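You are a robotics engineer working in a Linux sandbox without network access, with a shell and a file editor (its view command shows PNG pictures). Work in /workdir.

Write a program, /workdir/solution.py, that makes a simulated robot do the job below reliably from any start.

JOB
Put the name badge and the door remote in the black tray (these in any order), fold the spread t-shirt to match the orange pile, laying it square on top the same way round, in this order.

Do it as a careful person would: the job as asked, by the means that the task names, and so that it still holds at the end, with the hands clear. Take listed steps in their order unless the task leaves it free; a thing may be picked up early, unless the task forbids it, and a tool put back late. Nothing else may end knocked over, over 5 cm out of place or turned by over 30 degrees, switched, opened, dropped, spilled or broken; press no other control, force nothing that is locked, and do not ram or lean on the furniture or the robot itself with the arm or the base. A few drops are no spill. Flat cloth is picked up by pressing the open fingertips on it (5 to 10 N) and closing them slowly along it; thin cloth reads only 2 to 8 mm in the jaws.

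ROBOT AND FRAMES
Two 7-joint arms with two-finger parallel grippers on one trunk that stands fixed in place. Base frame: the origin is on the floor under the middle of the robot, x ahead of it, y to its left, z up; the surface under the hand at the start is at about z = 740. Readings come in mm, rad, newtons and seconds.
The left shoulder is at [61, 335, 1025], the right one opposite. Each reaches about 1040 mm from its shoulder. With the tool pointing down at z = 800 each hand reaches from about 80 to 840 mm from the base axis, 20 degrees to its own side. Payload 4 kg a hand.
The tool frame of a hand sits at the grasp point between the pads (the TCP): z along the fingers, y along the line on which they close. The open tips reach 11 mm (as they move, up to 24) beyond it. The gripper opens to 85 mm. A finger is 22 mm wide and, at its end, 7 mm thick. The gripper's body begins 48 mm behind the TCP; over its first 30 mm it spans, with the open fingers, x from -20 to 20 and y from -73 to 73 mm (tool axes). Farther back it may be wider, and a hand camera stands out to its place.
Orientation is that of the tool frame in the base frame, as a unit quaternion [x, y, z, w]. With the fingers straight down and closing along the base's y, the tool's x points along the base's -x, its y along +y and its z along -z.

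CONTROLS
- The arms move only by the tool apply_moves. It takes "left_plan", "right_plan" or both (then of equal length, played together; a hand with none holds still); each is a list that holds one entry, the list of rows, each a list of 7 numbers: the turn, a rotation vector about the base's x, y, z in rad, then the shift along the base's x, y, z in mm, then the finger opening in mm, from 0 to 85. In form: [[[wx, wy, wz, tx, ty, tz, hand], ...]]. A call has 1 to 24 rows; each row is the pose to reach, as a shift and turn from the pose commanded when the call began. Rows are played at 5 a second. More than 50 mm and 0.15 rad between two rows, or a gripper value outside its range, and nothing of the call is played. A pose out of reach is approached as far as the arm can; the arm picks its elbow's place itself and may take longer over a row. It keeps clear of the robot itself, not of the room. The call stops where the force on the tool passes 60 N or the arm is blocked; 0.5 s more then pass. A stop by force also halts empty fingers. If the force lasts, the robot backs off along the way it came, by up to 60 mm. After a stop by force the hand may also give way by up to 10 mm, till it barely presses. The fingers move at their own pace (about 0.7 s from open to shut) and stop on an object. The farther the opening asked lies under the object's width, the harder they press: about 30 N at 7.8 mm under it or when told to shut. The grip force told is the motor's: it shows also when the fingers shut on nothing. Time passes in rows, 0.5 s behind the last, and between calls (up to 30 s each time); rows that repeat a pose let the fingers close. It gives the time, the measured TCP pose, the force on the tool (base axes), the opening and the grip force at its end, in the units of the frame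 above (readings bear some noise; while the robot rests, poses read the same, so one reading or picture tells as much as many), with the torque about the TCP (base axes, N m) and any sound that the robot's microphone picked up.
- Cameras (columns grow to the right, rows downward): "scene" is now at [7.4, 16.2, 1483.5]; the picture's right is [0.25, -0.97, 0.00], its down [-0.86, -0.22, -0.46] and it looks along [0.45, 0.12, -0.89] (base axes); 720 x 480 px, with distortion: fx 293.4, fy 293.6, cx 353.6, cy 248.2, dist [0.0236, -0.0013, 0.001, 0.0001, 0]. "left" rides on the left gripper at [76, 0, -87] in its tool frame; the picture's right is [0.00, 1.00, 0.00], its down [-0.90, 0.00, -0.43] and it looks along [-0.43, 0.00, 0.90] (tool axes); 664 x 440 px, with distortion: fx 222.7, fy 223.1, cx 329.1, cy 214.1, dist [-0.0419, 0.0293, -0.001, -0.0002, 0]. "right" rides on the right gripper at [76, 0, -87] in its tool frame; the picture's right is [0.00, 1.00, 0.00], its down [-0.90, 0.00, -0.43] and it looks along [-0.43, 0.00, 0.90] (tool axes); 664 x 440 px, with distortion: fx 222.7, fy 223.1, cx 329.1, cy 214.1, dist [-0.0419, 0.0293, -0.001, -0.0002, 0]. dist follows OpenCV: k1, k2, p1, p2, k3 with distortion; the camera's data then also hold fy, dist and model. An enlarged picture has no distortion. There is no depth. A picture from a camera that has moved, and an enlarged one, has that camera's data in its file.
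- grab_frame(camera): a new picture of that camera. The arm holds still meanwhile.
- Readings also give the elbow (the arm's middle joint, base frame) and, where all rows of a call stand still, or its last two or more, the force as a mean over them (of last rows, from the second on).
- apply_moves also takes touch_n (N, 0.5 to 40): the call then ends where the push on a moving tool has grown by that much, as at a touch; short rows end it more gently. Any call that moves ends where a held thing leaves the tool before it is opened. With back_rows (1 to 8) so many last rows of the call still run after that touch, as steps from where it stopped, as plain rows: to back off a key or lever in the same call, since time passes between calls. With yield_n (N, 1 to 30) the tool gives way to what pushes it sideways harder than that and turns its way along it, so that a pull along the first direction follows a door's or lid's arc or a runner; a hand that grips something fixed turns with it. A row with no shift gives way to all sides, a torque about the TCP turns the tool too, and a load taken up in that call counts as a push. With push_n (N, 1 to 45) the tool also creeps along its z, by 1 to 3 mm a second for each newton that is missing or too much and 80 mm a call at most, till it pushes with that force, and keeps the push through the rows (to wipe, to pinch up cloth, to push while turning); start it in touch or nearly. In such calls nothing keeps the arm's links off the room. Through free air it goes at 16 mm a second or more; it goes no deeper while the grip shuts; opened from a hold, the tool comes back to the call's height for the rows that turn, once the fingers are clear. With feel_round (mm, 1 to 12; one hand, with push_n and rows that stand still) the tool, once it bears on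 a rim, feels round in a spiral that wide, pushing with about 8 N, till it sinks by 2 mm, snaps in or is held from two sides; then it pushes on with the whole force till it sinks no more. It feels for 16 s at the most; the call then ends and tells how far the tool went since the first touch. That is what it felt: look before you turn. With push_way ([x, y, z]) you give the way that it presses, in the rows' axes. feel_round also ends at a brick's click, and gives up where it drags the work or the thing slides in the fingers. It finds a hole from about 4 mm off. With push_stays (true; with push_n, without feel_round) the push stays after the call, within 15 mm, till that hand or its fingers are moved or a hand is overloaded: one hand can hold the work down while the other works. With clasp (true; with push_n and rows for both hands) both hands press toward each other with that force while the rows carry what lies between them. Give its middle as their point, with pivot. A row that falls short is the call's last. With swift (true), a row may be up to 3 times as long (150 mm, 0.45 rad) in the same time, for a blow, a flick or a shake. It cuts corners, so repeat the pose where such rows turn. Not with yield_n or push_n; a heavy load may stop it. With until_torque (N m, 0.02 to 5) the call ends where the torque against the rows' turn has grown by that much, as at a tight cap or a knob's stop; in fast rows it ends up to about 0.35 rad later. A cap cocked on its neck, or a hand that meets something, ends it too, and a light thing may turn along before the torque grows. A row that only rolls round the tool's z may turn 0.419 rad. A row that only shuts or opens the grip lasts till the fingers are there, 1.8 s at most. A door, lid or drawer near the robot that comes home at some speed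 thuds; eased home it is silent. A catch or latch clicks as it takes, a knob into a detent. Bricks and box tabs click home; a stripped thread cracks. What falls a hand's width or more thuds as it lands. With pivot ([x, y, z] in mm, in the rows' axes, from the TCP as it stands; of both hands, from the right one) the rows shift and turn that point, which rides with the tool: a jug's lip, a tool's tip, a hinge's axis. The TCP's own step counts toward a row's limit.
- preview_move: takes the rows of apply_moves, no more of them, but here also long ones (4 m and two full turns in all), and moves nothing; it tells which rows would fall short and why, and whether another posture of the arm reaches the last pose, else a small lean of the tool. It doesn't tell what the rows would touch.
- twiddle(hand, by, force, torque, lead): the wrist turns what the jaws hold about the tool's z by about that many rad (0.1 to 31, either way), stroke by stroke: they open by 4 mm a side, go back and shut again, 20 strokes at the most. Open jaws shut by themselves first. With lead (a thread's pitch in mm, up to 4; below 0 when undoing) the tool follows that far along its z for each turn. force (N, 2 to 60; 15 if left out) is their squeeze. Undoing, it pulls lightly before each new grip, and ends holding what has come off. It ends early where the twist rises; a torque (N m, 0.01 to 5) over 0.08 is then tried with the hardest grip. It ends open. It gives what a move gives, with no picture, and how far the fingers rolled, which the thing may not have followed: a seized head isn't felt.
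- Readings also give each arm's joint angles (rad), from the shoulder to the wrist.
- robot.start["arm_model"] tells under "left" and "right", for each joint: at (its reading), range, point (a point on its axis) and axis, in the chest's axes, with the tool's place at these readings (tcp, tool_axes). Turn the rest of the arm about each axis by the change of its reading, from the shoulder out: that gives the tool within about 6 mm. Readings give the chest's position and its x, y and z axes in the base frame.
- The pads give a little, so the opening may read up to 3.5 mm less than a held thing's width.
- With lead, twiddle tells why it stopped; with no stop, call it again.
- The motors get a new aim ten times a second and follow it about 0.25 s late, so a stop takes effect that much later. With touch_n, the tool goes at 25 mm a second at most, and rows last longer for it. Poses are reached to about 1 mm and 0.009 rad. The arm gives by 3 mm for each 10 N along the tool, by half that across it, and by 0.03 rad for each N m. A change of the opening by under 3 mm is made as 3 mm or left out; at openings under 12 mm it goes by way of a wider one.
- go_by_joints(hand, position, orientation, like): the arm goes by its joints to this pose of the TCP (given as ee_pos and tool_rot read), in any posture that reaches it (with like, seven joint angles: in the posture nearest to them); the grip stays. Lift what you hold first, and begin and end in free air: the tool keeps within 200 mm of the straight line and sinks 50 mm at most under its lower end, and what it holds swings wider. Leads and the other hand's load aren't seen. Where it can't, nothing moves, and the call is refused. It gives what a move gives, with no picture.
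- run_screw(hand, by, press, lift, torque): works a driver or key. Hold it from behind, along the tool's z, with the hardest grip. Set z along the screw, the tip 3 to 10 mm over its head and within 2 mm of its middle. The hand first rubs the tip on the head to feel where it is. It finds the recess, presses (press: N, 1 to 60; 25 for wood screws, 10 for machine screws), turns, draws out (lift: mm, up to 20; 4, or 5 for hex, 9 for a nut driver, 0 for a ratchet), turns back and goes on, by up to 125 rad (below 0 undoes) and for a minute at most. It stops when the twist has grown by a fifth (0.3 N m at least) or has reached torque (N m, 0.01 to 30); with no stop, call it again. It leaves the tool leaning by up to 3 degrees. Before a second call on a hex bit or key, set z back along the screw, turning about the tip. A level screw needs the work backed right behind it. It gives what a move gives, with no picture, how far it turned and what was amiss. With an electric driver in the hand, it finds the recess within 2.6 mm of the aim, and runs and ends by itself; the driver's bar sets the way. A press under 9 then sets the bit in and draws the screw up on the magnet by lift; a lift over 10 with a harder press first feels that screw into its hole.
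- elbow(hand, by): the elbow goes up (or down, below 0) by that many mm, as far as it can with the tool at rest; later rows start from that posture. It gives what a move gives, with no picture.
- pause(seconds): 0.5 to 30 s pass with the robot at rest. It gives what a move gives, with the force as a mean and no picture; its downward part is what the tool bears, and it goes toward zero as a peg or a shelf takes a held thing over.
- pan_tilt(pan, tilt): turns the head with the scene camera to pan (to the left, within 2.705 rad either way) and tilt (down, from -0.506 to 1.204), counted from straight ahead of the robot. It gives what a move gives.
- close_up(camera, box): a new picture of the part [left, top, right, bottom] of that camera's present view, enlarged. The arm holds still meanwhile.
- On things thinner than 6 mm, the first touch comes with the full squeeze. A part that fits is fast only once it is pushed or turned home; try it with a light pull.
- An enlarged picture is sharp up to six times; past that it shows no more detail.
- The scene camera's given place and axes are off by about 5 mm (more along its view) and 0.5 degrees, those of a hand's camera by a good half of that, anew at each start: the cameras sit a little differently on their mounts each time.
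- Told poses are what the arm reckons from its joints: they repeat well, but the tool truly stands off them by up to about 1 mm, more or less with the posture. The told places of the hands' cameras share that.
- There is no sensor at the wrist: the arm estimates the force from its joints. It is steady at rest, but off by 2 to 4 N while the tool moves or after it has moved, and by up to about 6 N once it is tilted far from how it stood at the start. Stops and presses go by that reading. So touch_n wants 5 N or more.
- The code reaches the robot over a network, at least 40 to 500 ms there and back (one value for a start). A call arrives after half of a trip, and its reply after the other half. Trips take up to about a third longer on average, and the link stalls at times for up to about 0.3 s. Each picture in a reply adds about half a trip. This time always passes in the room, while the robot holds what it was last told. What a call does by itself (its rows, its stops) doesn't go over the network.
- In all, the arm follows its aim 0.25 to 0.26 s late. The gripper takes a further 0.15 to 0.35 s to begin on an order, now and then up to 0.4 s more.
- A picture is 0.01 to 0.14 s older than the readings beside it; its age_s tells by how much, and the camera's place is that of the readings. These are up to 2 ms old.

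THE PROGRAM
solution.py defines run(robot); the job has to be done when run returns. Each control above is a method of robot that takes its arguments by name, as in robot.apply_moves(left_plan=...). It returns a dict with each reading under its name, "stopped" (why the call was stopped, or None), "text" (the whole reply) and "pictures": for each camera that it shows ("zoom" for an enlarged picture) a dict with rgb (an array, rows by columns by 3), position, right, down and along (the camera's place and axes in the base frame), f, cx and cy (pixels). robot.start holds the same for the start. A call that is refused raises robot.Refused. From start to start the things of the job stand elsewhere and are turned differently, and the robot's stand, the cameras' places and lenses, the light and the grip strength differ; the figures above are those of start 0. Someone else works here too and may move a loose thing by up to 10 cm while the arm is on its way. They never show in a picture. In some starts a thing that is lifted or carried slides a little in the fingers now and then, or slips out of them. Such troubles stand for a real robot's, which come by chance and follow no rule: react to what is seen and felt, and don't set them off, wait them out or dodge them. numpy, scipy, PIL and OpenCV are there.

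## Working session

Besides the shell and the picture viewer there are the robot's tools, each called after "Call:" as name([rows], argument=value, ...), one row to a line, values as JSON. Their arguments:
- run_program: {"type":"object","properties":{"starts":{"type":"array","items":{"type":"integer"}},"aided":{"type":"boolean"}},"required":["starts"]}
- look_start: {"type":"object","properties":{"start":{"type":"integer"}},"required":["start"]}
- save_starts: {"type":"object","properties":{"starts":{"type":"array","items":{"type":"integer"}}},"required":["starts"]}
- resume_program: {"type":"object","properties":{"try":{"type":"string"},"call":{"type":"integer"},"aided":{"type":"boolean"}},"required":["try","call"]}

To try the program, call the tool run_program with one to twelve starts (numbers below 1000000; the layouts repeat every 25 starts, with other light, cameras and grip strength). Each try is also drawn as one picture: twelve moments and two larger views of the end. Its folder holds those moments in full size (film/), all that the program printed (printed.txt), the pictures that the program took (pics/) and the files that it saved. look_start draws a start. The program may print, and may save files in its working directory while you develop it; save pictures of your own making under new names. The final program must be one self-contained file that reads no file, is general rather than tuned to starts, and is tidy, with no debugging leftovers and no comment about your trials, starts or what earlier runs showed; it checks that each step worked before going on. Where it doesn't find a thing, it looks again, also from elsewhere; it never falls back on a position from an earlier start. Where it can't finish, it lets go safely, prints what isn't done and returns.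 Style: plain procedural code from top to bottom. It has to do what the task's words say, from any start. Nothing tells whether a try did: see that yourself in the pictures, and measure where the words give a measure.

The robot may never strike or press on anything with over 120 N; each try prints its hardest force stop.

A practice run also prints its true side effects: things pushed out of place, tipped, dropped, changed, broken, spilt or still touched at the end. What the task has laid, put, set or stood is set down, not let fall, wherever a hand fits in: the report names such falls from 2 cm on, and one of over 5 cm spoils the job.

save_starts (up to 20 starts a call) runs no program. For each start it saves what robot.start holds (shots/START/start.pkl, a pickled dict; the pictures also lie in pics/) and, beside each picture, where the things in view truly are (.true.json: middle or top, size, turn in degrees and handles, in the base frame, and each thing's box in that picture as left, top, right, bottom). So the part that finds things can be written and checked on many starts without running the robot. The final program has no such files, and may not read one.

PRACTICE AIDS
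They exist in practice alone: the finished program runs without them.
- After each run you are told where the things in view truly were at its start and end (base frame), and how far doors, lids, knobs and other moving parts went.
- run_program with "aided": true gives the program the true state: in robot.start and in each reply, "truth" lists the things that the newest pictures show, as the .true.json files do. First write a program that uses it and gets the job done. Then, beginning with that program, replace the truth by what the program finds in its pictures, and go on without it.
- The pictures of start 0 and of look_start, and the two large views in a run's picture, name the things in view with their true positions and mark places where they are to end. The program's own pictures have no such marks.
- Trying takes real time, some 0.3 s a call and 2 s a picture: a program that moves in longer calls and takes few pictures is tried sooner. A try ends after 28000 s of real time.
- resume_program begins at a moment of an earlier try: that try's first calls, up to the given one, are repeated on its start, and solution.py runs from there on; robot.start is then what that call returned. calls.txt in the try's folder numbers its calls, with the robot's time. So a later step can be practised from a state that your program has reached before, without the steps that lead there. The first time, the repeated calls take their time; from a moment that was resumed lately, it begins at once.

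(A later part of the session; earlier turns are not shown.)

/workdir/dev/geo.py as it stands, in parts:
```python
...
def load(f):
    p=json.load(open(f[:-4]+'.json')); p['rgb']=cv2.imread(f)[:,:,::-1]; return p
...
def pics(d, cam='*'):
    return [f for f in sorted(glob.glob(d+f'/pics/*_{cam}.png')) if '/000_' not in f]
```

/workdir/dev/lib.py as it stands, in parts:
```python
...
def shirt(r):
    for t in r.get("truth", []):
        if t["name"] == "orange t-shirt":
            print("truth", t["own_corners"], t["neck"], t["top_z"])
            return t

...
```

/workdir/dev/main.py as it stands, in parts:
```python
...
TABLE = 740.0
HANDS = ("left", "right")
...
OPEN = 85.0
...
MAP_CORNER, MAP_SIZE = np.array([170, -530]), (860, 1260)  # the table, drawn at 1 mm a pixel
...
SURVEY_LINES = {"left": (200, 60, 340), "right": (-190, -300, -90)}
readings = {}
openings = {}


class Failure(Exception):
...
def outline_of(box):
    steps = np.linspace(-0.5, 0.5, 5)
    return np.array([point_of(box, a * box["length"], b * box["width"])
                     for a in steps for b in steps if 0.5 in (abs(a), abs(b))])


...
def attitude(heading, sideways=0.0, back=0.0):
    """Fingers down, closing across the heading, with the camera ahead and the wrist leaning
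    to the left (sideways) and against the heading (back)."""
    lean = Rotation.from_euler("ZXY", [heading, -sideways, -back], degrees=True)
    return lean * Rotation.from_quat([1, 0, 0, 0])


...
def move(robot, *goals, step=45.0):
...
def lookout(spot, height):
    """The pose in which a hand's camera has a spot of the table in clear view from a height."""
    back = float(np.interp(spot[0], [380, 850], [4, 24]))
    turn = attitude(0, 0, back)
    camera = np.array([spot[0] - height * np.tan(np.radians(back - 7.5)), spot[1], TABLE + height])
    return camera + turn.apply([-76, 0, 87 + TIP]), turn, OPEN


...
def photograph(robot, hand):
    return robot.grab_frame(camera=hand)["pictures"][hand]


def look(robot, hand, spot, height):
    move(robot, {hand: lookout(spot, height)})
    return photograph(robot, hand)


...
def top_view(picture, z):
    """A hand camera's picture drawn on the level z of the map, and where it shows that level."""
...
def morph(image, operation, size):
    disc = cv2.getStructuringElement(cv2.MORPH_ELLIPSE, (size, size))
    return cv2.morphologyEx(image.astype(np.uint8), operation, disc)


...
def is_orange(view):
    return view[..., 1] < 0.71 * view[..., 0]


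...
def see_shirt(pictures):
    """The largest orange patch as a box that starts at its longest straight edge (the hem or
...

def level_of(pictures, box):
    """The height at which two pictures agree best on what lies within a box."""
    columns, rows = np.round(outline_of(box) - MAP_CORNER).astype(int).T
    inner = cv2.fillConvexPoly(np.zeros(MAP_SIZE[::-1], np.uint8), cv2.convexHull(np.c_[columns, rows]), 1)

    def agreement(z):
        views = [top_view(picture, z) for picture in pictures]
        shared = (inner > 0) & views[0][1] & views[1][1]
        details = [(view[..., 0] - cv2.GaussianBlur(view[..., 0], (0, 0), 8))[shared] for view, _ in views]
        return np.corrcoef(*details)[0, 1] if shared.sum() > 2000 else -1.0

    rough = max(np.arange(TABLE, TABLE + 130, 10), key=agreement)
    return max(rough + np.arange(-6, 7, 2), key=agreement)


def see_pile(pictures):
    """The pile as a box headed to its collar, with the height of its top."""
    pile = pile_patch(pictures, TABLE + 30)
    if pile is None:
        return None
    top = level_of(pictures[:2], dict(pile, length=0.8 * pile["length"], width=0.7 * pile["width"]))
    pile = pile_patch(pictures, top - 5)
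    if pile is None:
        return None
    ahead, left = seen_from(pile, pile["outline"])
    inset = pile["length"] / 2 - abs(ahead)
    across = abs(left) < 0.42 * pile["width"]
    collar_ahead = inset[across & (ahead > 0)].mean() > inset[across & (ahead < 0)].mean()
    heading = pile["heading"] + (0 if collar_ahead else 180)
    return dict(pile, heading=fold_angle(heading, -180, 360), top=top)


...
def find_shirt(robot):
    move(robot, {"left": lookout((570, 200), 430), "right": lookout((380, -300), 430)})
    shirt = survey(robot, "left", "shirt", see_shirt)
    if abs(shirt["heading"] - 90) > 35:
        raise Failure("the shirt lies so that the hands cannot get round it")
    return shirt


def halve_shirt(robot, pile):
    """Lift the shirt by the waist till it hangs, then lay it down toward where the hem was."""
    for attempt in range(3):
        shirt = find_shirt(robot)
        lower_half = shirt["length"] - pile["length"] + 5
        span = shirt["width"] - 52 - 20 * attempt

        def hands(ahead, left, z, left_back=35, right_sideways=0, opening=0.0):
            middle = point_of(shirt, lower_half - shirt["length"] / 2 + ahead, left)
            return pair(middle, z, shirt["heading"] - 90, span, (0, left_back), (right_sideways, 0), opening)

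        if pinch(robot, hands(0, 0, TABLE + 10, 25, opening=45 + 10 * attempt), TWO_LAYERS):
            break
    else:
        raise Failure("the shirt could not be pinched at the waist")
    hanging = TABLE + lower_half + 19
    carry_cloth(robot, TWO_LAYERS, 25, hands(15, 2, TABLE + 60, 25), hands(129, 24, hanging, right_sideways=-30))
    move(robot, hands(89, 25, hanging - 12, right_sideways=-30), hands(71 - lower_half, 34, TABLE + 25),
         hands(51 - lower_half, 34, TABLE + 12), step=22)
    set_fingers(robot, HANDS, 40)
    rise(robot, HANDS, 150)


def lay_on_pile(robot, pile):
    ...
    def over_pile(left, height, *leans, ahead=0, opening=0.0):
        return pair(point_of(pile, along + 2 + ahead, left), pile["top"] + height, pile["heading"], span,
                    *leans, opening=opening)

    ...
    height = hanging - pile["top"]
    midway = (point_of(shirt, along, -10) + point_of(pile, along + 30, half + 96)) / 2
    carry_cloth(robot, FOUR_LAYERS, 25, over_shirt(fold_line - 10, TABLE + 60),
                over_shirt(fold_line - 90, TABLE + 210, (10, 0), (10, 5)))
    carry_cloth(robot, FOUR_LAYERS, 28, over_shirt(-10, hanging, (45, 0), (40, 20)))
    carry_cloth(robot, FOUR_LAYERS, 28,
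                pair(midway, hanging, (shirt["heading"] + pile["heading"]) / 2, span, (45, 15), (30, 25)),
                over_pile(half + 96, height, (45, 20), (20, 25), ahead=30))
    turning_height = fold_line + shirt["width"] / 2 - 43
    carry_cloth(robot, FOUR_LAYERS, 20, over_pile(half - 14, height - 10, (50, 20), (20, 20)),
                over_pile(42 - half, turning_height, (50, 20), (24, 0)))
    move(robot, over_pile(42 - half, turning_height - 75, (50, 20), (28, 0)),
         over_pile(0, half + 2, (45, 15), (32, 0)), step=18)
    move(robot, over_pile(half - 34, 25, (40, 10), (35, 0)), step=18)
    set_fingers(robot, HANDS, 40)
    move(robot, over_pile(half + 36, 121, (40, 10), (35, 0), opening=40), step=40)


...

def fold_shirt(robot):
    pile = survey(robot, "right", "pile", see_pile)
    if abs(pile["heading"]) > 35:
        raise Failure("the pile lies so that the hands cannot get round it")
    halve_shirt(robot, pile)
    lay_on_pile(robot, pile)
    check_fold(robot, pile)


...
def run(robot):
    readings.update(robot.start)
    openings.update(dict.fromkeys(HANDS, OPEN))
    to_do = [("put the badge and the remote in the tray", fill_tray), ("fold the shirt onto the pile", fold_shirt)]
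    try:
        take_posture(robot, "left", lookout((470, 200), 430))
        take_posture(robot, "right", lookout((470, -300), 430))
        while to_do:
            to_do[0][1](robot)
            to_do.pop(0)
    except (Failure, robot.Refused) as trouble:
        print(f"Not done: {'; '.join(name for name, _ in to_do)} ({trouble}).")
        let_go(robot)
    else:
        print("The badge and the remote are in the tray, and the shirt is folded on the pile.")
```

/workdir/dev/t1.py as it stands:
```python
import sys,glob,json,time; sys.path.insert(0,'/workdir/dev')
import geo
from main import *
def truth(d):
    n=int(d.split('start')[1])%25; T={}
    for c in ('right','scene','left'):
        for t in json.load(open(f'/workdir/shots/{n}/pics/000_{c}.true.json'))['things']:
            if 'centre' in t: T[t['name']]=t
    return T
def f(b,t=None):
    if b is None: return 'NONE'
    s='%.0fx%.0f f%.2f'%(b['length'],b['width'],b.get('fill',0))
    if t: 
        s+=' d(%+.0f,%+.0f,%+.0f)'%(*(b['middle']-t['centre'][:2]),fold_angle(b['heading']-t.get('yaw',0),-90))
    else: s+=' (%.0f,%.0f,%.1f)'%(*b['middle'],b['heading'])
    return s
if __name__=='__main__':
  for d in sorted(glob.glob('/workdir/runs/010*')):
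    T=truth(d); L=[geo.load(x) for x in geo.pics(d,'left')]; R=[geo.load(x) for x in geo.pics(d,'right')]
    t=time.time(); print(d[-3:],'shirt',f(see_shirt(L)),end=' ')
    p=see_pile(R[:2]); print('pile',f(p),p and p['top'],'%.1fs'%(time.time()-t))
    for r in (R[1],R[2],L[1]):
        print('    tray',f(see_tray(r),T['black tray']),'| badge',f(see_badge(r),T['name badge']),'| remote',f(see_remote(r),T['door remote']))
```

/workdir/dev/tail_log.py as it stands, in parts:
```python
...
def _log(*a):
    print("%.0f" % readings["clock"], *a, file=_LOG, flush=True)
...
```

Call:
run_program(starts=[0,1,2,3,4,5], aided=true)

```text
start 0: the program ran to its end; ended at 84 s after 41 calls; force stops 0; side effects: none; picture: runs/011_start0/film.png
truly, at the start (base frame, mm): name badge middle [680.0, -245.0, 746.0], turned -134.0 degrees; black tray top [700.0, -387.0, 744.0], turned -85.0 degrees; door remote middle [776.0, -242.0, 748.0], turned -44.0 degrees; orange t-shirt middle [592.0, 205.0, 742.0], its own corners (two of the hem, then the upper outer ends) [[353.0, -168.0, 742.0], [850.0, -155.0, 742.0], [949.0, 397.0, 741.0], [225.0, 378.0, 741.0]], the middle of its top edge [583.0, 519.0, 742.0], 100% lying open; folded orange t-shirt middle [406.0, -329.0, 769.0], turned -89.0 degrees; folded orange t-shirt middle [411.0, -322.0, 750.0], turned -91.0 degrees; black tray middle [700.0, -387.0, 754.0], turned -85.0 degrees
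truly, at the end (base frame, mm): name badge middle [700.0, -356.0, 750.0], turned -174.0 degrees; black tray top [700.0, -387.0, 744.0], turned -85.0 degrees; door remote middle [704.0, -407.0, 752.0], turned 6.0 degrees; orange t-shirt middle [592.0, 205.0, 742.0], its own corners (two of the hem, then the upper outer ends) [[353.0, -168.0, 742.0], [850.0, -155.0, 742.0], [949.0, 397.0, 741.0], [225.0, 378.0, 741.0]], the middle of its top edge [583.0, 519.0, 742.0], 100% lying open; folded orange t-shirt middle [406.0, -329.0, 769.0], turned -89.0 degrees; folded orange t-shirt middle [411.0, -322.0, 750.0], turned -91.0 degrees
pile (408,-331) h0.4 360x289 top 778 shirt (591,188) h91.8 693x493
The badge and the remote are in the tray, and the shirt is folded on the pile.

start 1: the program ran to its end; ended at 78 s after 41 calls; force stops 0; side effects: none; picture: runs/011_start1/film.png
truly, at the start (base frame, mm): name badge middle [681.0, -210.0, 746.0], turned -73.0 degrees; black tray top [716.0, -382.0, 744.0], turned -97.0 degrees; door remote middle [769.0, -206.0, 748.0], turned -38.0 degrees; orange t-shirt middle [592.0, 205.0, 742.0], its own corners (two of the hem, then the upper outer ends) [[353.0, -169.0, 742.0], [850.0, -156.0, 742.0], [949.0, 397.0, 741.0], [225.0, 378.0, 741.0]], the middle of its top edge [583.0, 518.0, 742.0], 100% lying open; folded orange t-shirt middle [406.0, -329.0, 769.0], turned -89.0 degrees; folded orange t-shirt middle [411.0, -323.0, 750.0], turned -91.0 degrees; black tray middle [716.0, -382.0, 754.0], turned -97.0 degrees
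truly, at the end (base frame, mm): name badge middle [720.0, -346.0, 750.0], turned -6.0 degrees; black tray top [716.0, -382.0, 744.0], turned -97.0 degrees; door remote middle [711.0, -409.0, 752.0], turned -7.0 degrees; orange t-shirt middle [592.0, 205.0, 742.0], its own corners (two of the hem, then the upper outer ends) [[353.0, -169.0, 742.0], [850.0, -156.0, 742.0], [949.0, 397.0, 741.0], [225.0, 378.0, 741.0]], the middle of its top edge [583.0, 518.0, 742.0], 100% lying open; folded orange t-shirt middle [406.0, -329.0, 769.0], turned -89.0 degrees; folded orange t-shirt middle [411.0, -323.0, 750.0], turned -91.0 degrees
pile (404,-331) h0.0 366x293 top 762 shirt (594,187) h91.6 710x495
The badge and the remote are in the tray, and the shirt is folded on the pile.

start 2: the program ran to its end; ended at 90 s after 41 calls; force stops 0; side effects: none; picture: runs/011_start2/film.png
truly, at the start (base frame, mm): name badge middle [663.0, -201.0, 746.0], turned -109.0 degrees; black tray top [752.0, -373.0, 744.0], turned -96.0 degrees; door remote middle [758.0, -198.0, 748.0], turned -86.0 degrees; orange t-shirt middle [592.0, 205.0, 742.0], its own corners (two of the hem, then the upper outer ends) [[353.0, -169.0, 742.0], [850.0, -156.0, 742.0], [949.0, 397.0, 741.0], [225.0, 378.0, 741.0]], the middle of its top edge [583.0, 518.0, 742.0], 100% lying open; folded orange t-shirt middle [406.0, -329.0, 769.0], turned -89.0 degrees; folded orange t-shirt middle [411.0, -323.0, 750.0], turned -91.0 degrees; black tray middle [752.0, -373.0, 754.0], turned -96.0 degrees
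truly, at the end (base frame, mm): name badge middle [757.0, -332.0, 750.0], turned 174.0 degrees; black tray top [752.0, -373.0, 744.0], turned -96.0 degrees; door remote middle [752.0, -381.0, 752.0], turned 174.0 degrees; orange t-shirt middle [592.0, 205.0, 742.0], its own corners (two of the hem, then the upper outer ends) [[353.0, -169.0, 742.0], [850.0, -156.0, 742.0], [949.0, 397.0, 741.0], [225.0, 378.0, 741.0]], the middle of its top edge [583.0, 518.0, 742.0], 100% lying open; folded orange t-shirt middle [406.0, -329.0, 769.0], turned -89.0 degrees; folded orange t-shirt middle [411.0, -323.0, 750.0], turned -91.0 degrees
pile (406,-330) h0.4 364x292 top 770 shirt (591,191) h91.5 692x492
The badge and the remote are in the tray, and the shirt is folded on the pile.

start 3: the program ran to its end; ended at 79 s after 41 calls; force stops 0; side effects: none; picture: runs/011_start3/film.png
truly, at the start (base frame, mm): name badge middle [645.0, -240.0, 746.0], turned -94.0 degrees; black tray top [679.0, -370.0, 744.0], turned -89.0 degrees; door remote middle [758.0, -209.0, 748.0], turned -33.0 degrees; orange t-shirt middle [592.0, 205.0, 742.0], its own corners (two of the hem, then the upper outer ends) [[353.0, -168.0, 742.0], [850.0, -155.0, 742.0], [949.0, 397.0, 741.0], [225.0, 378.0, 741.0]], the middle of its top edge [583.0, 519.0, 742.0], 100% lying open; black tray middle [679.0, -370.0, 754.0], turned -89.0 degrees; folded orange t-shirt middle [406.0, -329.0, 769.0], turned -89.0 degrees; folded orange t-shirt middle [411.0, -322.0, 750.0], turned -91.0 degrees
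truly, at the end (base frame, mm): name badge middle [680.0, -334.0, 750.0], turned -179.0 degrees; black tray top [679.0, -370.0, 744.0], turned -89.0 degrees; door remote middle [677.0, -384.0, 752.0], turned 1.0 degrees; orange t-shirt middle [592.0, 205.0, 742.0], its own corners (two of the hem, then the upper outer ends) [[353.0, -168.0, 742.0], [850.0, -155.0, 742.0], [949.0, 397.0, 741.0], [225.0, 378.0, 741.0]], the middle of its top edge [583.0, 519.0, 742.0], 100% lying open; folded orange t-shirt middle [406.0, -329.0, 769.0], turned -89.0 degrees; folded orange t-shirt middle [411.0, -322.0, 750.0], turned -91.0 degrees
pile (407,-331) h0.4 366x293 top 766 shirt (593,191) h91.6 692x492
The badge and the remote are in the tray, and the shirt is folded on the pile.

start 4: the program ran to its end; ended at 84 s after 41 calls; force stops 0; side effects: none; picture: runs/011_start4/film.png
truly, at the start (base frame, mm): name badge middle [665.0, -218.0, 746.0], turned -118.0 degrees; black tray top [697.0, -383.0, 744.0], turned -83.0 degrees; door remote middle [749.0, -205.0, 748.0], turned -55.0 degrees; orange t-shirt middle [592.0, 205.0, 742.0], its own corners (two of the hem, then the upper outer ends) [[353.0, -168.0, 742.0], [850.0, -155.0, 742.0], [949.0, 397.0, 741.0], [225.0, 378.0, 741.0]], the middle of its top edge [583.0, 519.0, 742.0], 100% lying open; folded orange t-shirt middle [406.0, -329.0, 769.0], turned -89.0 degrees; folded orange t-shirt middle [411.0, -322.0, 750.0], turned -91.0 degrees; black tray middle [697.0, -383.0, 754.0], turned -83.0 degrees
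truly, at the end (base frame, mm): name badge middle [691.0, -342.0, 750.0], turned -173.0 degrees; black tray top [697.0, -383.0, 744.0], turned -83.0 degrees; door remote middle [693.0, -392.0, 752.0], turned 8.0 degrees; orange t-shirt middle [592.0, 205.0, 742.0], its own corners (two of the hem, then the upper outer ends) [[353.0, -168.0, 742.0], [850.0, -155.0, 742.0], [949.0, 397.0, 741.0], [225.0, 378.0, 741.0]], the middle of its top edge [583.0, 519.0, 742.0], 100% lying open; folded orange t-shirt middle [406.0, -329.0, 769.0], turned -89.0 degrees; folded orange t-shirt middle [411.0, -322.0, 750.0], turned -91.0 degrees
pile (405,-330) h0.0 365x292 top 762 shirt (588,186) h91.8 705x493
The badge and the remote are in the tray, and the shirt is folded on the pile.

start 5: the program ran to its end; ended at 73 s after 41 calls; force stops 0; side effects: none; picture: runs/011_start5/film.png
truly, at the start (base frame, mm): name badge middle [640.0, -216.0, 746.0], turned -73.0 degrees; black tray top [724.0, -368.0, 744.0], turned -89.0 degrees; door remote middle [750.0, -220.0, 748.0], turned -42.0 degrees; orange t-shirt middle [592.0, 205.0, 742.0], its own corners (two of the hem, then the upper outer ends) [[353.0, -168.0, 742.0], [850.0, -155.0, 742.0], [949.0, 397.0, 741.0], [225.0, 378.0, 741.0]], the middle of its top edge [583.0, 519.0, 742.0], 100% lying open; folded orange t-shirt middle [406.0, -329.0, 769.0], turned -89.0 degrees; folded orange t-shirt middle [411.0, -322.0, 750.0], turned -91.0 degrees; black tray middle [724.0, -368.0, 754.0], turned -89.0 degrees
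truly, at the end (base frame, mm): name badge middle [722.0, -328.0, 750.0], turned 1.0 degrees; black tray top [724.0, -368.0, 744.0], turned -89.0 degrees; door remote middle [722.0, -392.0, 752.0], turned 2.0 degrees; orange t-shirt middle [592.0, 205.0, 742.0], its own corners (two of the hem, then the upper outer ends) [[353.0, -168.0, 742.0], [850.0, -155.0, 742.0], [949.0, 397.0, 741.0], [225.0, 378.0, 741.0]], the middle of its top edge [583.0, 519.0, 742.0], 100% lying open; folded orange t-shirt middle [406.0, -329.0, 769.0], turned -89.0 degrees; folded orange t-shirt middle [411.0, -322.0, 750.0], turned -91.0 degrees
pile (406,-328) h0.0 366x294 top 766 shirt (593,187) h91.5 704x494
The badge and the remote are in the tray, and the shirt is folded on the pile.
```

```bash
cd /workdir; cat runs/011_start1/log.txt | cut -c1-220 | head -120; ls runs/011_start1/pics | tr '\n' ' '; cat runs/011_start1/pics/*left.json | tail -n 60 | tr -d ' \n'
```

```text
19 play 6   
       r tip [ 618. -300.  942.] goal [ 619. -300.  942.] w 85.1 g 0.1 F [1.4, -0.3, -0.5] el [ 235. -299. 1406.] q [0.2, 0.43, 0.21, 1.64, -0.12, 0.76, 0.04]
19 see_tray (716,-380) h83.2 156x115
19 see_badge (681,-210) h107.1 59x30
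19 see_remote (766,-207) h142.4 61x33
23 play 11   
       r tip [ 681. -210.  805.] goal [ 681. -210.  805.] w 85.1 g 0.2 F [-0.3, 1.5, 0.3] el [ 389. -203. 1254.] q [0.38, 0.99, 0.47, 1.04, -0.41, 1.2, -1.22]
23 see_badge (682,-210) h106.8 58x30
25 play 1   
       r tip [ 681. -211.  774.] goal [ 682. -210.  774.] w 56.0 g 0.1 F [2.3, 1.3, 0.3] el [ 397. -201. 1241.] q [0.38, 1.02, 0.46, 1.06, -0.42, 1.14, -1.22]
27 play 1 {'touch_n': 8}  
       r tip [ 682. -210.  744.] goal [ 682. -210.  744.] w 56.0 g 0.0 F [2.2, -0.3, 0.3] el [ 406. -199. 1226.] q [0.38, 1.07, 0.44, 1.08, -0.44, 1.09, -1.22]
29 play 2   
       r tip [ 682. -211.  745.] goal [ 682. -210.  744.] w 30.1 g 26.8 F [2.2, -0.4, 0.4] el [ 406. -199. 1226.] q [0.38, 1.07, 0.44, 1.08, -0.44, 1.09, -1.22]
30 play 2   
       r tip [ 682. -210.  784.] goal [ 682. -210.  786.] w 30.1 g 27.2 F [-0.2, -0.9, -2.4] el [ 394. -198. 1245.] q [0.39, 1.01, 0.48, 1.06, -0.44, 1.16, -1.22]
30 carry True
30 pick_up ok
33 play 10   
       r tip [ 720. -347.  786.] goal [ 720. -347.  786.] w 30.1 g 27.2 F [1.2, 0.1, 0.5] el [ 428. -317. 1229.] q [0.05, 1.06, 0.21, 0.88, -0.2, 1.22, 0.0]
33 carry True
35 play 1 {'touch_n': 8}  
       r tip [ 720. -346.  749.] goal [ 720. -347.  744.] w 30.1 g 26.9 F [0.5, 1.4, 4.6] el [ 436. -317. 1212.] q [0.05, 1.1, 0.21, 0.91, -0.2, 1.14, 0.01]
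35 set_down ok
37 play 2   
       r tip [ 720. -346.  749.] goal [ 720. -346.  749.] w 41.6 g 0.0 F [1.7, 1.6, -0.6] el [ 436. -317. 1213.] q [0.05, 1.1, 0.21, 0.91, -0.2, 1.14, 0.01]
38 play 3   
       r tip [ 720. -346.  837.] goal [ 720. -346.  840.] w 41.6 g 0.0 F [-0.6, 0.8, 0.2] el [ 417. -319. 1248.] q [0.05, 1.01, 0.21, 0.83, -0.18, 1.32, -0.0]
40 play 4   
       r tip [ 617. -300.  941.] goal [ 619. -300.  942.] w 85.1 g 0.0 F [-1.2, -0.5, -0.8] el [ 236. -300. 1406.] q [0.2, 0.44, 0.2, 1.64, -0.11, 0.76, 0.04]
40 see_tray (716,-380) h83.5 156x115
40 see_badge (719,-354) h173.8 61x30
40 see_remote (766,-207) h142.6 61x33
44 play 6   
       r tip [ 767. -207.  805.] goal [ 766. -207.  805.] w 85.1 g 0.1 F [2.5, 0.8, 1.1] el [ 449. -246. 1160.] q [0.22, 1.24, 0.31, 0.42, -0.3, 1.48, -0.76]
44 see_remote (771,-207) h142.9 58x34
45 play 1   
       r tip [ 770. -207.  775.] goal [ 771. -207.  774.] w 59.2 g 0.1 F [1.2, 1.4, 0.7] el [ 454. -245. 1146.] q [0.22, 1.27, 0.31, 0.44, -0.3, 1.43, -0.74]
47 play 1 {'touch_n': 8}  
       r tip [ 771. -207.  743.] goal [ 771. -207.  744.] w 59.2 g 0.0 F [1.3, 1.0, 0.3] el [ 457. -242. 1132.] q [0.23, 1.31, 0.31, 0.46, -0.3, 1.38, -0.74]
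49 play 2   
       r tip [ 771. -207.  744.] goal [ 771. -207.  743.] w 33.9 g 26.6 F [1.4, 0.7, 0.2] el [ 457. -242. 1133.] q [0.23, 1.31, 0.31, 0.46, -0.3, 1.38, -0.74]
50 play 2   
       r tip [ 770. -207.  786.] goal [ 771. -207.  786.] w 33.9 g 27.0 F [0.1, -1.1, -0.8] el [ 454. -247. 1147.] q [0.22, 1.27, 0.3, 0.4, -0.29, 1.47, -0.75]
50 carry True
50 pick_up ok
53 play 9   
       r tip [ 712. -410.  786.] goal [ 712. -409.  786.] w 33.9 g 26.9 F [-0.8, -0.3, -0.2] el [ 426. -350. 1231.] q [-0.04, 1.05, 0.22, 0.9, -0.2, 1.21, 0.1]
53 carry True
55 play 1 {'touch_n': 8}  
       r tip [ 714. -410.  748.] goal [ 712. -409.  744.] w 33.9 g 27.1 F [-1.5, 0.0, 5.1] el [ 434. -353. 1217.] q [-0.05, 1.09, 0.21, 0.94, -0.21, 1.12, 0.12]
55 set_down ok
57 play 2   
       r tip [ 714. -409.  748.] goal [ 714. -410.  748.] w 44.8 g 0.1 F [0.1, 0.6, -0.1] el [ 433. -353. 1217.] q [-0.05, 1.09, 0.21, 0.94, -0.21, 1.12, 0.12]
58 play 3   
       r tip [ 712. -409.  836.] goal [ 714. -409.  840.] w 44.8 g 0.2 F [1.5, 1.4, -0.3] el [ 414. -353. 1252.] q [-0.05, 1.0, 0.22, 0.85, -0.19, 1.31, 0.1]
60 play 4   
       r tip [ 619. -300.  941.] goal [ 619. -300.  942.] w 84.8 g 0.0 F [-0.3, 1.4, -1.7] el [ 237. -298. 1405.] q [0.21, 0.44, 0.21, 1.63, -0.11, 0.76, 0.04]
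60 see_tray (716,-380) h83.5 154x114
60 see_badge (719,-354) h173.4 61x30
60 see_remote (711,-406) h173.4 65x38
63 play 8   
       r tip [ 338. -190. 1055.] goal [ 338. -190. 1055.] w 84.8 g 0.1 F [-0.1, 0.6, -0.3] el [  46. -345. 1445.] q [0.56, -0.05, 0.06, 1.81, 0.04, 1.32, -0.51]
65 play 4   
       r tip [ 485. -190. 1046.] goal [ 484. -190. 1047.] w 84.8 g 0.1 F [-0.8, 1.9, -1.3] el [ 132. -300. 1438.] q [0.47, 0.18, 0.12, 1.6, 0.05, 1.17, -0.37]
67 play 4   
       r tip [ 630. -190. 1041.] goal [ 630. -190. 1041.] w 84.8 g 0.0 F [1.4, -0.3, -0.8] el [ 215. -267. 1411.] q [0.42, 0.41, 0.19, 1.36, 0.02, 1.04, -0.26]
67 see_pile (404,-331) h0.0 366x293 top 762
73 play 7   
       l tip [ 485.  200. 1046.] goal [ 484.  200. 1047.] w 85.1 g 0.0 F [0.0, -0.6, 0.0] el [ 128.  308. 1439.] q [0.39, 0.17, 0.06, 1.62, 0.06, 1.15, -0.36] 
       r tip [ 338. -300. 1054.] goal [ 338. -300. 1055.] w 84.8 g 0.1 F [1.1, 1.8, 0.1] el [   6. -355. 1441.] q [0.34, -0.14, 0.19, 1.89, 0.03, 1.31, -0.15]
74 play 4   
       l tip [ 337.  200. 1055.] goal [ 338.  200. 1055.] w 85.1 g 0.0 F [-0.8, 1.3, 2.2] el [  39.  346. 1445.] q [0.45, -0.06, -0.02, 1.82, 0.04, 1.32, -0.48]
76 play 4   
       l tip [ 484.  200. 1047.] goal [ 484.  200. 1047.] w 85.1 g 0.1 F [-0.6, -1.7, -0.1] el [ 129.  308. 1439.] q [0.38, 0.17, 0.04, 1.61, 0.06, 1.16, -0.36]
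78 play 4   
       l tip [ 630.  200. 1040.] goal [ 630.  200. 1041.] w 85.1 g 0.0 F [-0.4, -1.7, 1.0] el [ 220.  283. 1411.] q [0.32, 0.41, 0.07, 1.35, 0.08, 1.06, -0.29]
78 see_shirt (594,187) h91.6 710x495
000_left.json 000_left.png 000_right.json 000_right.png 000_scene.json 000_scene.png 006_right.json 006_right.png 009_right.json 009_right.png 022_right.json 022_right.png 024_right.json 024_right.png 037_right.json 037_right.png 040_right.json 040_right.png 042_right.json 042_right.png 044_right.json 044_right.png 048_left.json 048_left.png 050_left.json 050_left.png 053_left.json 053_left.png {"position":[365.0,127.7,1138.7],"right":[-0.0002,1.0,-0.0002],"down":[0.9029,0.0002,0.4301],"along":[0.4301,-0.0001,-0.9029],"f":222.7,"cx":329.1,"cy":214.1,"fy":223.1,"dist":[-0.0419,0.0293,-0.001,-0.0002,0],"model":"radial","age_s":0.031}{"position":[405.6,199.7,1170.1],"right":[0.0026,-1.0,0.0001],"down":[-0.9316,-0.0023,0.3635],"along":[-0.3635,-0.0011,-0.9316],"f":222.7,"cx":329.1,"cy":214.1,"fy":223.1,"dist":[-0.0419,0.0293,-0.001,-0.0002,0],"model":"radial","age_s":0.052}{"position":[536.8,199.4,1169.1],"right":[0.0001,-1.0,0.0019],"down":[-0.9711,0.0003,0.2384],"along":[-0.2384,-0.0019,-0.9711],"f":222.7,"cx":329.1,"cy":214.1,"fy":223.1,"dist":[-0.0419,0.0293,-0.001,-0.0002,0],"model":"radial","age_s":0.051}{"position":[664.8,199.3,1168.8],"right":[0.0022,-1.0,-0.0044],"down":[-0.995,-0.0026,0.099],"along":[-0.099,0.0042,-0.995],"f":222.7,"cx":329.1,"cy":214.1,"fy":223.1,"dist":[-0.0419,0.0293,-0.001,-0.0002,0],"model":"radial","age_s":0.034}
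```

```bash
cd /workdir; cat > dev/t4.py <<'EOF'
import sys,glob,json,time; sys.path.insert(0,'/workdir/dev')
import geo
from main import *
for d in sorted(glob.glob('/workdir/runs/011*')):
    L=[geo.load(x) for x in geo.pics(d,'left')]
    out=[]
    for p in L:
        v,s=top_view(p,744); m=is_orange(v)&s
        row=[]
        for x in (400,500,600,700,800):
            c=np.nonzero(m[355:,x-170])[0]
            c=np.nonzero(morph(m,cv2.MORPH_OPEN,5)[357:,x-170])[0] if len(c) else c
            row.append('%5.0f'%(c.min()+357-530-(-161.5+(x-601.5)*0.026)) if len(c)>100 else '    -')
        ys=np.nonzero(m.any(1))[0]
        out.append(' '.join(row)+' top %d'%(ys.max()-530))
    print(d[-2:],' | '.join(out),'f %.1f %.1f'%(p['f'],p['fy']),np.round(p['dist'],3))
EOF
python3 dev/t4.py
```

```text
t0     3     3     -     -     - top 534 |     2     2     4     4     - top 537 |     -   247     4     4     4 top 537 f 222.7 223.1 [-0.042  0.029 -0.001 -0.     0.   ]
t1    -6    -6     -     -     - top 541 |    -6    -7    -5    -6     - top 545 |   247   247    -6    -6    -6 top 544 f 222.7 223.1 [-0.042  0.029 -0.001 -0.     0.   ]
t2     7     6     -     -     - top 536 |     7     6     7     7     - top 540 |   246   245     6     6     6 top 538 f 222.7 223.1 [-0.042  0.029 -0.001 -0.     0.   ]
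t3     6     5     -     -     - top 534 |     7     5     6     5     - top 539 |     -   249     7     7     6 top 539 f 222.7 223.1 [-0.042  0.029 -0.001 -0.     0.   ]
t4    -5    -5     -     -     - top 537 |    -4    -6    -4    -5     - top 541 |   246   244    -5    -4    -4 top 540 f 222.7 223.1 [-0.042  0.029 -0.001 -0.     0.   ]
t5    -2    -1     -     -     - top 537 |    -4    -4    -1    -1     - top 541 |   244   244    -5    -3    -2 top 541 f 222.7 223.1 [-0.042  0.029 -0.001 -0.     0.   ]
```

```bash
cd /workdir; cat > dev/t5.py <<'EOF'
import sys,glob,json,time; sys.path.insert(0,'/workdir/dev')
import geo
from main import *
def lev(pictures, box, zs):
    columns, rows = np.round(outline_of(box) - MAP_CORNER).astype(int).T
    inner = cv2.fillConvexPoly(np.zeros(MAP_SIZE[::-1], np.uint8), cv2.convexHull(np.c_[columns, rows]), 1)
    def agreement(z):
        views = [top_view(picture, z) for picture in pictures]
        shared = (inner > 0) & views[0][1] & views[1][1]
        details = [(view[..., 0] - cv2.GaussianBlur(view[..., 0], (0, 0), 8))[shared] for view, _ in views]
        return np.corrcoef(*details)[0, 1] if shared.sum() > 2000 else -1.0
    a=[agreement(z) for z in zs]; i=int(np.argmax(a)); return '%d(%.2f)'%(zs[i],a[i])
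B=lambda x,y,l,w:dict(middle=np.array([x,y]),heading=0,length=l,width=w)
for d in sorted(glob.glob('/workdir/runs/011*')):
    R=[geo.load(x) for x in geo.pics(d,'right')][-3:]; L=[geo.load(x) for x in geo.pics(d,'left')]
    print(d[-2:],'pile',lev(R[:2],B(406,-329,300,200),np.arange(750,792,2)),'shirt',lev(R[:2],B(450,-30,300,200),np.arange(724,762,2)),'shirt far',lev(R[1:],B(600,-30,300,200),np.arange(724,762,2)),'table',lev(R[1:],B(650,-250,100,100),np.arange(724,762,2)),'left',lev(L[:2],B(500,200,300,300),np.arange(724,762,2)),lev(L[1:],B(600,200,300,300),np.arange(724,762,2)))
EOF
python3 dev/t5.py
```

```text
t0 pile 776(0.94) shirt 748(0.30) shirt far 750(0.89) table 744(0.81) left 736(0.54) 734(0.98)
t1 pile 762(0.96) shirt 732(0.38) shirt far 738(0.94) table 732(0.86) left 748(0.54) 754(0.99)
t2 pile 768(0.90) shirt 742(0.27) shirt far 742(0.85) table 738(0.80) left 736(0.55) 736(0.97)
t3 pile 766(0.94) shirt 738(0.30) shirt far 736(0.87) table 734(0.78) left 736(0.55) 736(0.97)
t4 pile 762(0.96) shirt 732(0.35) shirt far 732(0.92) table 728(0.90) left 748(0.48) 748(0.96)
t5 pile 766(0.96) shirt 738(0.34) shirt far 742(0.94) table 736(0.83) left 744(0.54) 744(0.96)
```

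```bash
cd /workdir; python3 - <<'EOF'
s=open('dev/main.py').read()
a=s.index('def level_of'); b=s.index('def see_pile')
s=s[:a]+'''def level_of(pictures, box, lowest, highest):
    """The height at which two pictures agree best on what lies within a box."""
    corners = cv2.convexHull(np.round(outline_of(box) - MAP_CORNER).astype(np.int32))
    inner = cv2.fillConvexPoly(np.zeros(MAP_SIZE[::-1], np.uint8), corners, 1)

    def agreement(z):
        (first, first_seen), (second, second_seen) = [top_view(picture, z) for picture in pictures]
        shared = (inner & morph(first_seen & second_seen, cv2.MORPH_ERODE, 21)) > 0
        details = [(view[..., 0] - cv2.GaussianBlur(view[..., 0], (0, 0), 6))[shared] for view in (first, second)]
        return np.corrcoef(*details)[0, 1] if shared.sum() > 2000 else -1.0

    rough = max(np.arange(lowest, highest + 1, 7), key=agreement)
    return max(rough + np.arange(-4, 5), key=agreement)


'''+s[b:]
s=s.replace('width=0.7 * pile["width"]))','width=0.7 * pile["width"]),\n                   TABLE, TABLE + 126)')
s=s.replace('''    return robot.grab_frame(camera=hand)["pictures"][hand]
''','''    picture = robot.grab_frame(camera=hand)["pictures"][hand]
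    return dict(picture, position=picture["position"] + camera_offsets[hand] * np.asarray(picture["along"]))
''')
s=s.replace('''openings = {}
''','''openings = {}
camera_offsets = {}
''')
s=s.replace('''    openings.update(dict.fromkeys(HANDS, OPEN))
''','''    openings.update(dict.fromkeys(HANDS, OPEN))
    camera_offsets.update(dict.fromkeys(HANDS, 0.0))
''')
s=s.replace('''def fold_shirt(robot):
''','''def fold_shirt(robot):
    gauge_cameras(robot, find_shirt(robot))
''')
s=s.replace('''def halve_shirt(''','''def gauge_cameras(robot, shirt):
    """Measure how far each hand's camera sits off along its view: the spread shirt, which lies
    flat on the table, seems that much too high in two pictures."""
    flat = dict(shirt, length=0.85 * shirt["length"], width=0.9 * shirt["width"])
    for hand in HANDS:
        pictures = [look(robot, hand, (x, SURVEY_LINES[hand][0]), 430) for x in (570, 760)]
        camera_offsets[hand] += level_of(pictures, flat, TABLE - 11, TABLE + 17) - (TABLE + 3)


def halve_shirt(''')
open('dev/main.py','w').write(s)
EOF
cat > dev/t5.py <<'EOF'
import sys,glob,json,time; sys.path.insert(0,'/workdir/dev')
import geo
from main import *
from t1 import f
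def fix(ps,o): return [dict(p,position=np.array(p['position'])+o*np.array(p['along'])) for p in ps]
for d in sorted(glob.glob('/workdir/runs/011*')):
    R=[geo.load(x) for x in geo.pics(d,'right')][-3:]; L=[geo.load(x) for x in geo.pics(d,'left')]
    t=time.time()
    sh=see_shirt(L); flat=dict(sh,length=.85*sh['length'],width=.9*sh['width'])
    o=[level_of(p,flat,729,757)-743 for p in (L[1:],L[:2],R[1:],R[:2])]
    s=see_shirt(fix(L,o[0])); p=see_pile(fix(R,o[2]))
    print(d[-2:],o,f(s),f(p),p['top'],'%.1f'%(time.time()-t))
EOF
python3 dev/t5.py
```

```text
t0 [np.int64(-8), np.int64(-8), np.int64(6), np.int64(5)] 706x495 f0.00 (594,188,91.7) 363x290 f0.94 (406,-332,0.4) 770.0 16.8
t1 [np.int64(10), np.int64(7), np.int64(-4), np.int64(-7)] 694x492 f0.00 (590,188,91.6) 364x291 f0.94 (406,-330,0.0) 768.0 13.4
t2 [np.int64(-7), np.int64(-7), np.int64(-2), np.int64(-2)] 703x494 f0.00 (594,191,91.4) 363x291 f0.94 (407,-330,0.0) 773.0 13.6
t3 [np.int64(-6), np.int64(-9), np.int64(-7), np.int64(-5)] 701x493 f0.00 (595,190,91.6) 363x290 f0.94 (410,-330,0.2) 776.0 13.5
t4 [np.int64(5), np.int64(5), np.int64(-9), np.int64(-8)] 697x492 f0.00 (586,186,91.8) 362x289 f0.94 (408,-328,0.0) 775.0 13.9
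t5 [np.int64(1), np.int64(1), np.int64(-1), np.int64(-6)] 702x494 f0.00 (593,187,91.5) 366x293 f0.94 (406,-328,0.0) 768.0 16.8
```

```bash
cd /workdir; python3 - <<'EOF'
s=open('dev/main.py').read()
s=s.replace('shirt["length"] - pile["length"] + 5','shirt["length"] - pile["length"] - 3')
s=s.replace('shirt["width"] / 2 - 43','shirt["width"] / 2 - 35')
s=s.replace('over_pile(0, half + 2,','over_pile(0, half + 8,').replace('over_pile(half - 34, 25,','over_pile(half - 34, 33,').replace('over_pile(half + 36, 121,','over_pile(half + 36, 129,')
open('dev/main.py','w').write(s)
EOF
cat > dev/tail_side.py <<'EOF'


def _shirt_truth(robot, tag):
    r = robot.grab_frame(camera="scene")
    for t in r.get("truth", []):
        if t["name"] == "orange t-shirt":
            _log("TRUTH", tag, t)
_halve = halve_shirt
def halve_shirt(robot, pile):
    _halve(robot, pile); _shirt_truth(robot, "halved")
_carry_cloth = carry_cloth
def carry_cloth(robot, *a):
    _carry_cloth(robot, *a); robot.grab_frame(camera="scene")
_run = run
def run(robot):
    _run(robot)
    move(robot, {"left": lookout((570, 200), 430), "right": lookout((420, -330), 430)})
    robot.grab_frame(camera="right")
    move(robot, {"right": lookout((420, -330), 430)[:0] + (np.array([330., -330, 1150]), attitude(0, 0, 4), 85.)})
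    move(robot, {"left": (np.array([400., 0, 950]), attitude(90, 0, -30), 85.)}, {"left": (np.array([400., -20, 860]), attitude(90, 0, -75), 85.)})
    robot.grab_frame(camera="left")
    move(robot, {"left": (np.array([400., 100, 1000]), attitude(90, 0, -30), 85.)})
    robot.close_up(camera="scene", box=[410, 150, 650, 370])
    _shirt_truth(robot, "end")
    print("real", _time.time() - _T0)
EOF
cat dev/main.py dev/tail_log.py dev/tail_side.py > solution.py
```

```text
(no output)
```

Call:
run_program(starts=[6,7,8,9], aided=true)

```text
start 6: the program ran to its end; ended at 218 s after 94 calls; force stops 0; side effects: none; picture: runs/012_start6/film.png
truly, at the start (base frame, mm): name badge middle [658.0, -201.0, 746.0], turned -114.0 degrees; black tray top [689.0, -376.0, 744.0], turned -85.0 degrees; door remote middle [732.0, -220.0, 748.0], turned -68.0 degrees; orange t-shirt middle [592.0, 205.0, 742.0], its own corners (two of the hem, then the upper outer ends) [[353.0, -168.0, 742.0], [850.0, -155.0, 742.0], [949.0, 397.0, 741.0], [225.0, 378.0, 741.0]], the middle of its top edge [583.0, 519.0, 742.0], 100% lying open; folded orange t-shirt middle [406.0, -329.0, 769.0], turned -89.0 degrees; folded orange t-shirt middle [411.0, -322.0, 750.0], turned -91.0 degrees; black tray middle [689.0, -376.0, 754.0], turned -85.0 degrees
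truly, at the end (base frame, mm): name badge middle [683.0, -330.0, 750.0], turned -175.0 degrees; black tray top [688.0, -375.0, 744.0], turned -85.0 degrees; door remote middle [686.0, -379.0, 752.0], turned 5.0 degrees; orange t-shirt middle [417.0, -136.0, 775.0], its own corners (two of the hem, then the upper outer ends) [[573.0, -99.0, 770.0], [555.0, -120.0, 741.0], [457.0, -161.0, 741.0], [464.0, -113.0, 769.0]], the middle of its top edge [589.0, -135.0, 762.0], 13% lying open; folded orange t-shirt middle [406.0, -329.0, 769.0], turned -89.0 degrees; folded orange t-shirt middle [411.0, -322.0, 750.0], turned -91.0 degrees
Not done: fold the shirt onto the pile (the left hand fell short of its goal).
real 1077.6695048809052

start 7: the program ran to its end; ended at 229 s after 94 calls; force stops 0; side effects: none; picture: runs/012_start7/film.png
truly, at the start (base frame, mm): name badge middle [660.0, -239.0, 746.0], turned -118.0 degrees; black tray top [709.0, -385.0, 744.0], turned -82.0 degrees; door remote middle [763.0, -234.0, 748.0], turned -61.0 degrees; orange t-shirt middle [592.0, 205.0, 742.0], its own corners (two of the hem, then the upper outer ends) [[353.0, -169.0, 742.0], [850.0, -156.0, 742.0], [949.0, 397.0, 741.0], [225.0, 378.0, 741.0]], the middle of its top edge [583.0, 518.0, 742.0], 100% lying open; folded orange t-shirt middle [406.0, -329.0, 769.0], turned -89.0 degrees; folded orange t-shirt middle [411.0, -323.0, 750.0], turned -91.0 degrees; black tray middle [709.0, -385.0, 754.0], turned -82.0 degrees
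truly, at the end (base frame, mm): name badge middle [704.0, -352.0, 750.0], turned -172.0 degrees; black tray top [709.0, -385.0, 744.0], turned -82.0 degrees; door remote middle [706.0, -401.0, 752.0], turned 7.0 degrees; orange t-shirt middle [417.0, -135.0, 775.0], its own corners (two of the hem, then the upper outer ends) [[573.0, -122.0, 787.0], [562.0, -118.0, 741.0], [453.0, -159.0, 741.0], [456.0, -114.0, 774.0]], the middle of its top edge [573.0, -159.0, 767.0], 12% lying open; folded orange t-shirt middle [406.0, -329.0, 769.0], turned -89.0 degrees; folded orange t-shirt middle [411.0, -323.0, 750.0], turned -91.0 degrees
Not done: fold the shirt onto the pile (the left hand fell short of its goal).
real 1080.053233385086

start 8: the program ran to its end; ended at 248 s after 92 calls; force stops 0; side effects: none; picture: runs/012_start8/film.png
truly, at the start (base frame, mm): name badge middle [642.0, -217.0, 746.0], turned -110.0 degrees; black tray top [684.0, -379.0, 744.0], turned -94.0 degrees; door remote middle [780.0, -230.0, 748.0], turned -97.0 degrees; orange t-shirt middle [592.0, 205.0, 742.0], its own corners (two of the hem, then the upper outer ends) [[353.0, -169.0, 742.0], [850.0, -156.0, 742.0], [949.0, 397.0, 741.0], [225.0, 378.0, 741.0]], the middle of its top edge [583.0, 518.0, 742.0], 100% lying open; folded orange t-shirt middle [406.0, -329.0, 769.0], turned -89.0 degrees; folded orange t-shirt middle [411.0, -323.0, 750.0], turned -91.0 degrees; black tray middle [684.0, -379.0, 754.0], turned -94.0 degrees
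truly, at the end (base frame, mm): name badge middle [687.0, -341.0, 750.0], turned 176.0 degrees; black tray top [684.0, -379.0, 744.0], turned -94.0 degrees; door remote middle [685.0, -390.0, 752.0], turned 177.0 degrees; orange t-shirt middle [568.0, 46.0, 765.0], its own corners (two of the hem, then the upper outer ends) [[565.0, 187.0, 763.0], [534.0, 171.0, 742.0], [623.0, 71.0, 741.0], [545.0, 93.0, 760.0]], the middle of its top edge [621.0, 218.0, 751.0], 17% lying open; folded orange t-shirt middle [406.0, -329.0, 769.0], turned -89.0 degrees; folded orange t-shirt middle [411.0, -323.0, 750.0], turned -91.0 degrees
STOP stopped in row 1 (right hand): the arm was blocked (upper arm on something outside); the commanded pose is now the measured one
Not done: fold the shirt onto the pile (a move was stopped: stopped in row 1 (right hand): the arm was blocked (upper arm on something outside); the commanded pose is now the measured one).
real 1230.2755370140076

start 9: the program crashed; ended at 205 s after 97 calls; force stops 0; side effects: none; picture: runs/012_start9/film.png
truly, at the start (base frame, mm): name badge middle [691.0, -216.0, 746.0], turned -93.0 degrees; black tray top [713.0, -371.0, 744.0], turned -86.0 degrees; door remote middle [779.0, -222.0, 748.0], turned -90.0 degrees; orange t-shirt middle [592.0, 205.0, 742.0], its own corners (two of the hem, then the upper outer ends) [[353.0, -168.0, 742.0], [850.0, -155.0, 742.0], [949.0, 397.0, 741.0], [225.0, 378.0, 741.0]], the middle of its top edge [583.0, 519.0, 742.0], 100% lying open; folded orange t-shirt middle [406.0, -329.0, 769.0], turned -89.0 degrees; folded orange t-shirt middle [411.0, -322.0, 750.0], turned -91.0 degrees; black tray middle [713.0, -371.0, 754.0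], turned -86.0 degrees
truly, at the end (base frame, mm): name badge middle [713.0, -334.0, 750.0], turned -177.0 degrees; black tray top [713.0, -371.0, 744.0], turned -86.0 degrees; door remote middle [716.0, -384.0, 752.0], turned -176.0 degrees; orange t-shirt middle [394.0, -329.0, 792.0], its own corners (two of the hem, then the upper outer ends) [[557.0, -272.0, 781.0], [544.0, -362.0, 780.0], [445.0, -269.0, 780.0], [445.0, -362.0, 796.0]], the middle of its top edge [571.0, -333.0, 781.0], 27% lying open; folded orange t-shirt middle [406.0, -329.0, 769.0], turned -89.0 degrees; folded orange t-shirt middle [411.0, -322.0, 750.0], turned -91.0 degrees; black tray middle [713.0, -371.0, 754.0], turned -86.0 degrees
The badge and the remote are in the tray, and the shirt is folded on the pile.
STOP stopped in row 5 (right hand): the arm was blocked; the commanded pose is now the measured one
Traceback (most recent call last):
  File "solution.py", line 719, in run
    move(robot, {"left": lookout((570, 200), 430), "right": lookout((420, -330), 430)})
    ~~~~^^^^^^^^^^^^^^^^^^^^^^^^^^^^^^^^^^^^^^^^^^^^^^^^^^^^^^^^^^^^^^^^^^^^^^^^^^^^^^^
  File "solution.py", line 155, in move
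    raise Failure(f"a move was stopped: {stop}")
<run_path>.Failure: a move was stopped: stopped in row 5 (right hand): the arm was blocked; the commanded pose is now the measured one
```

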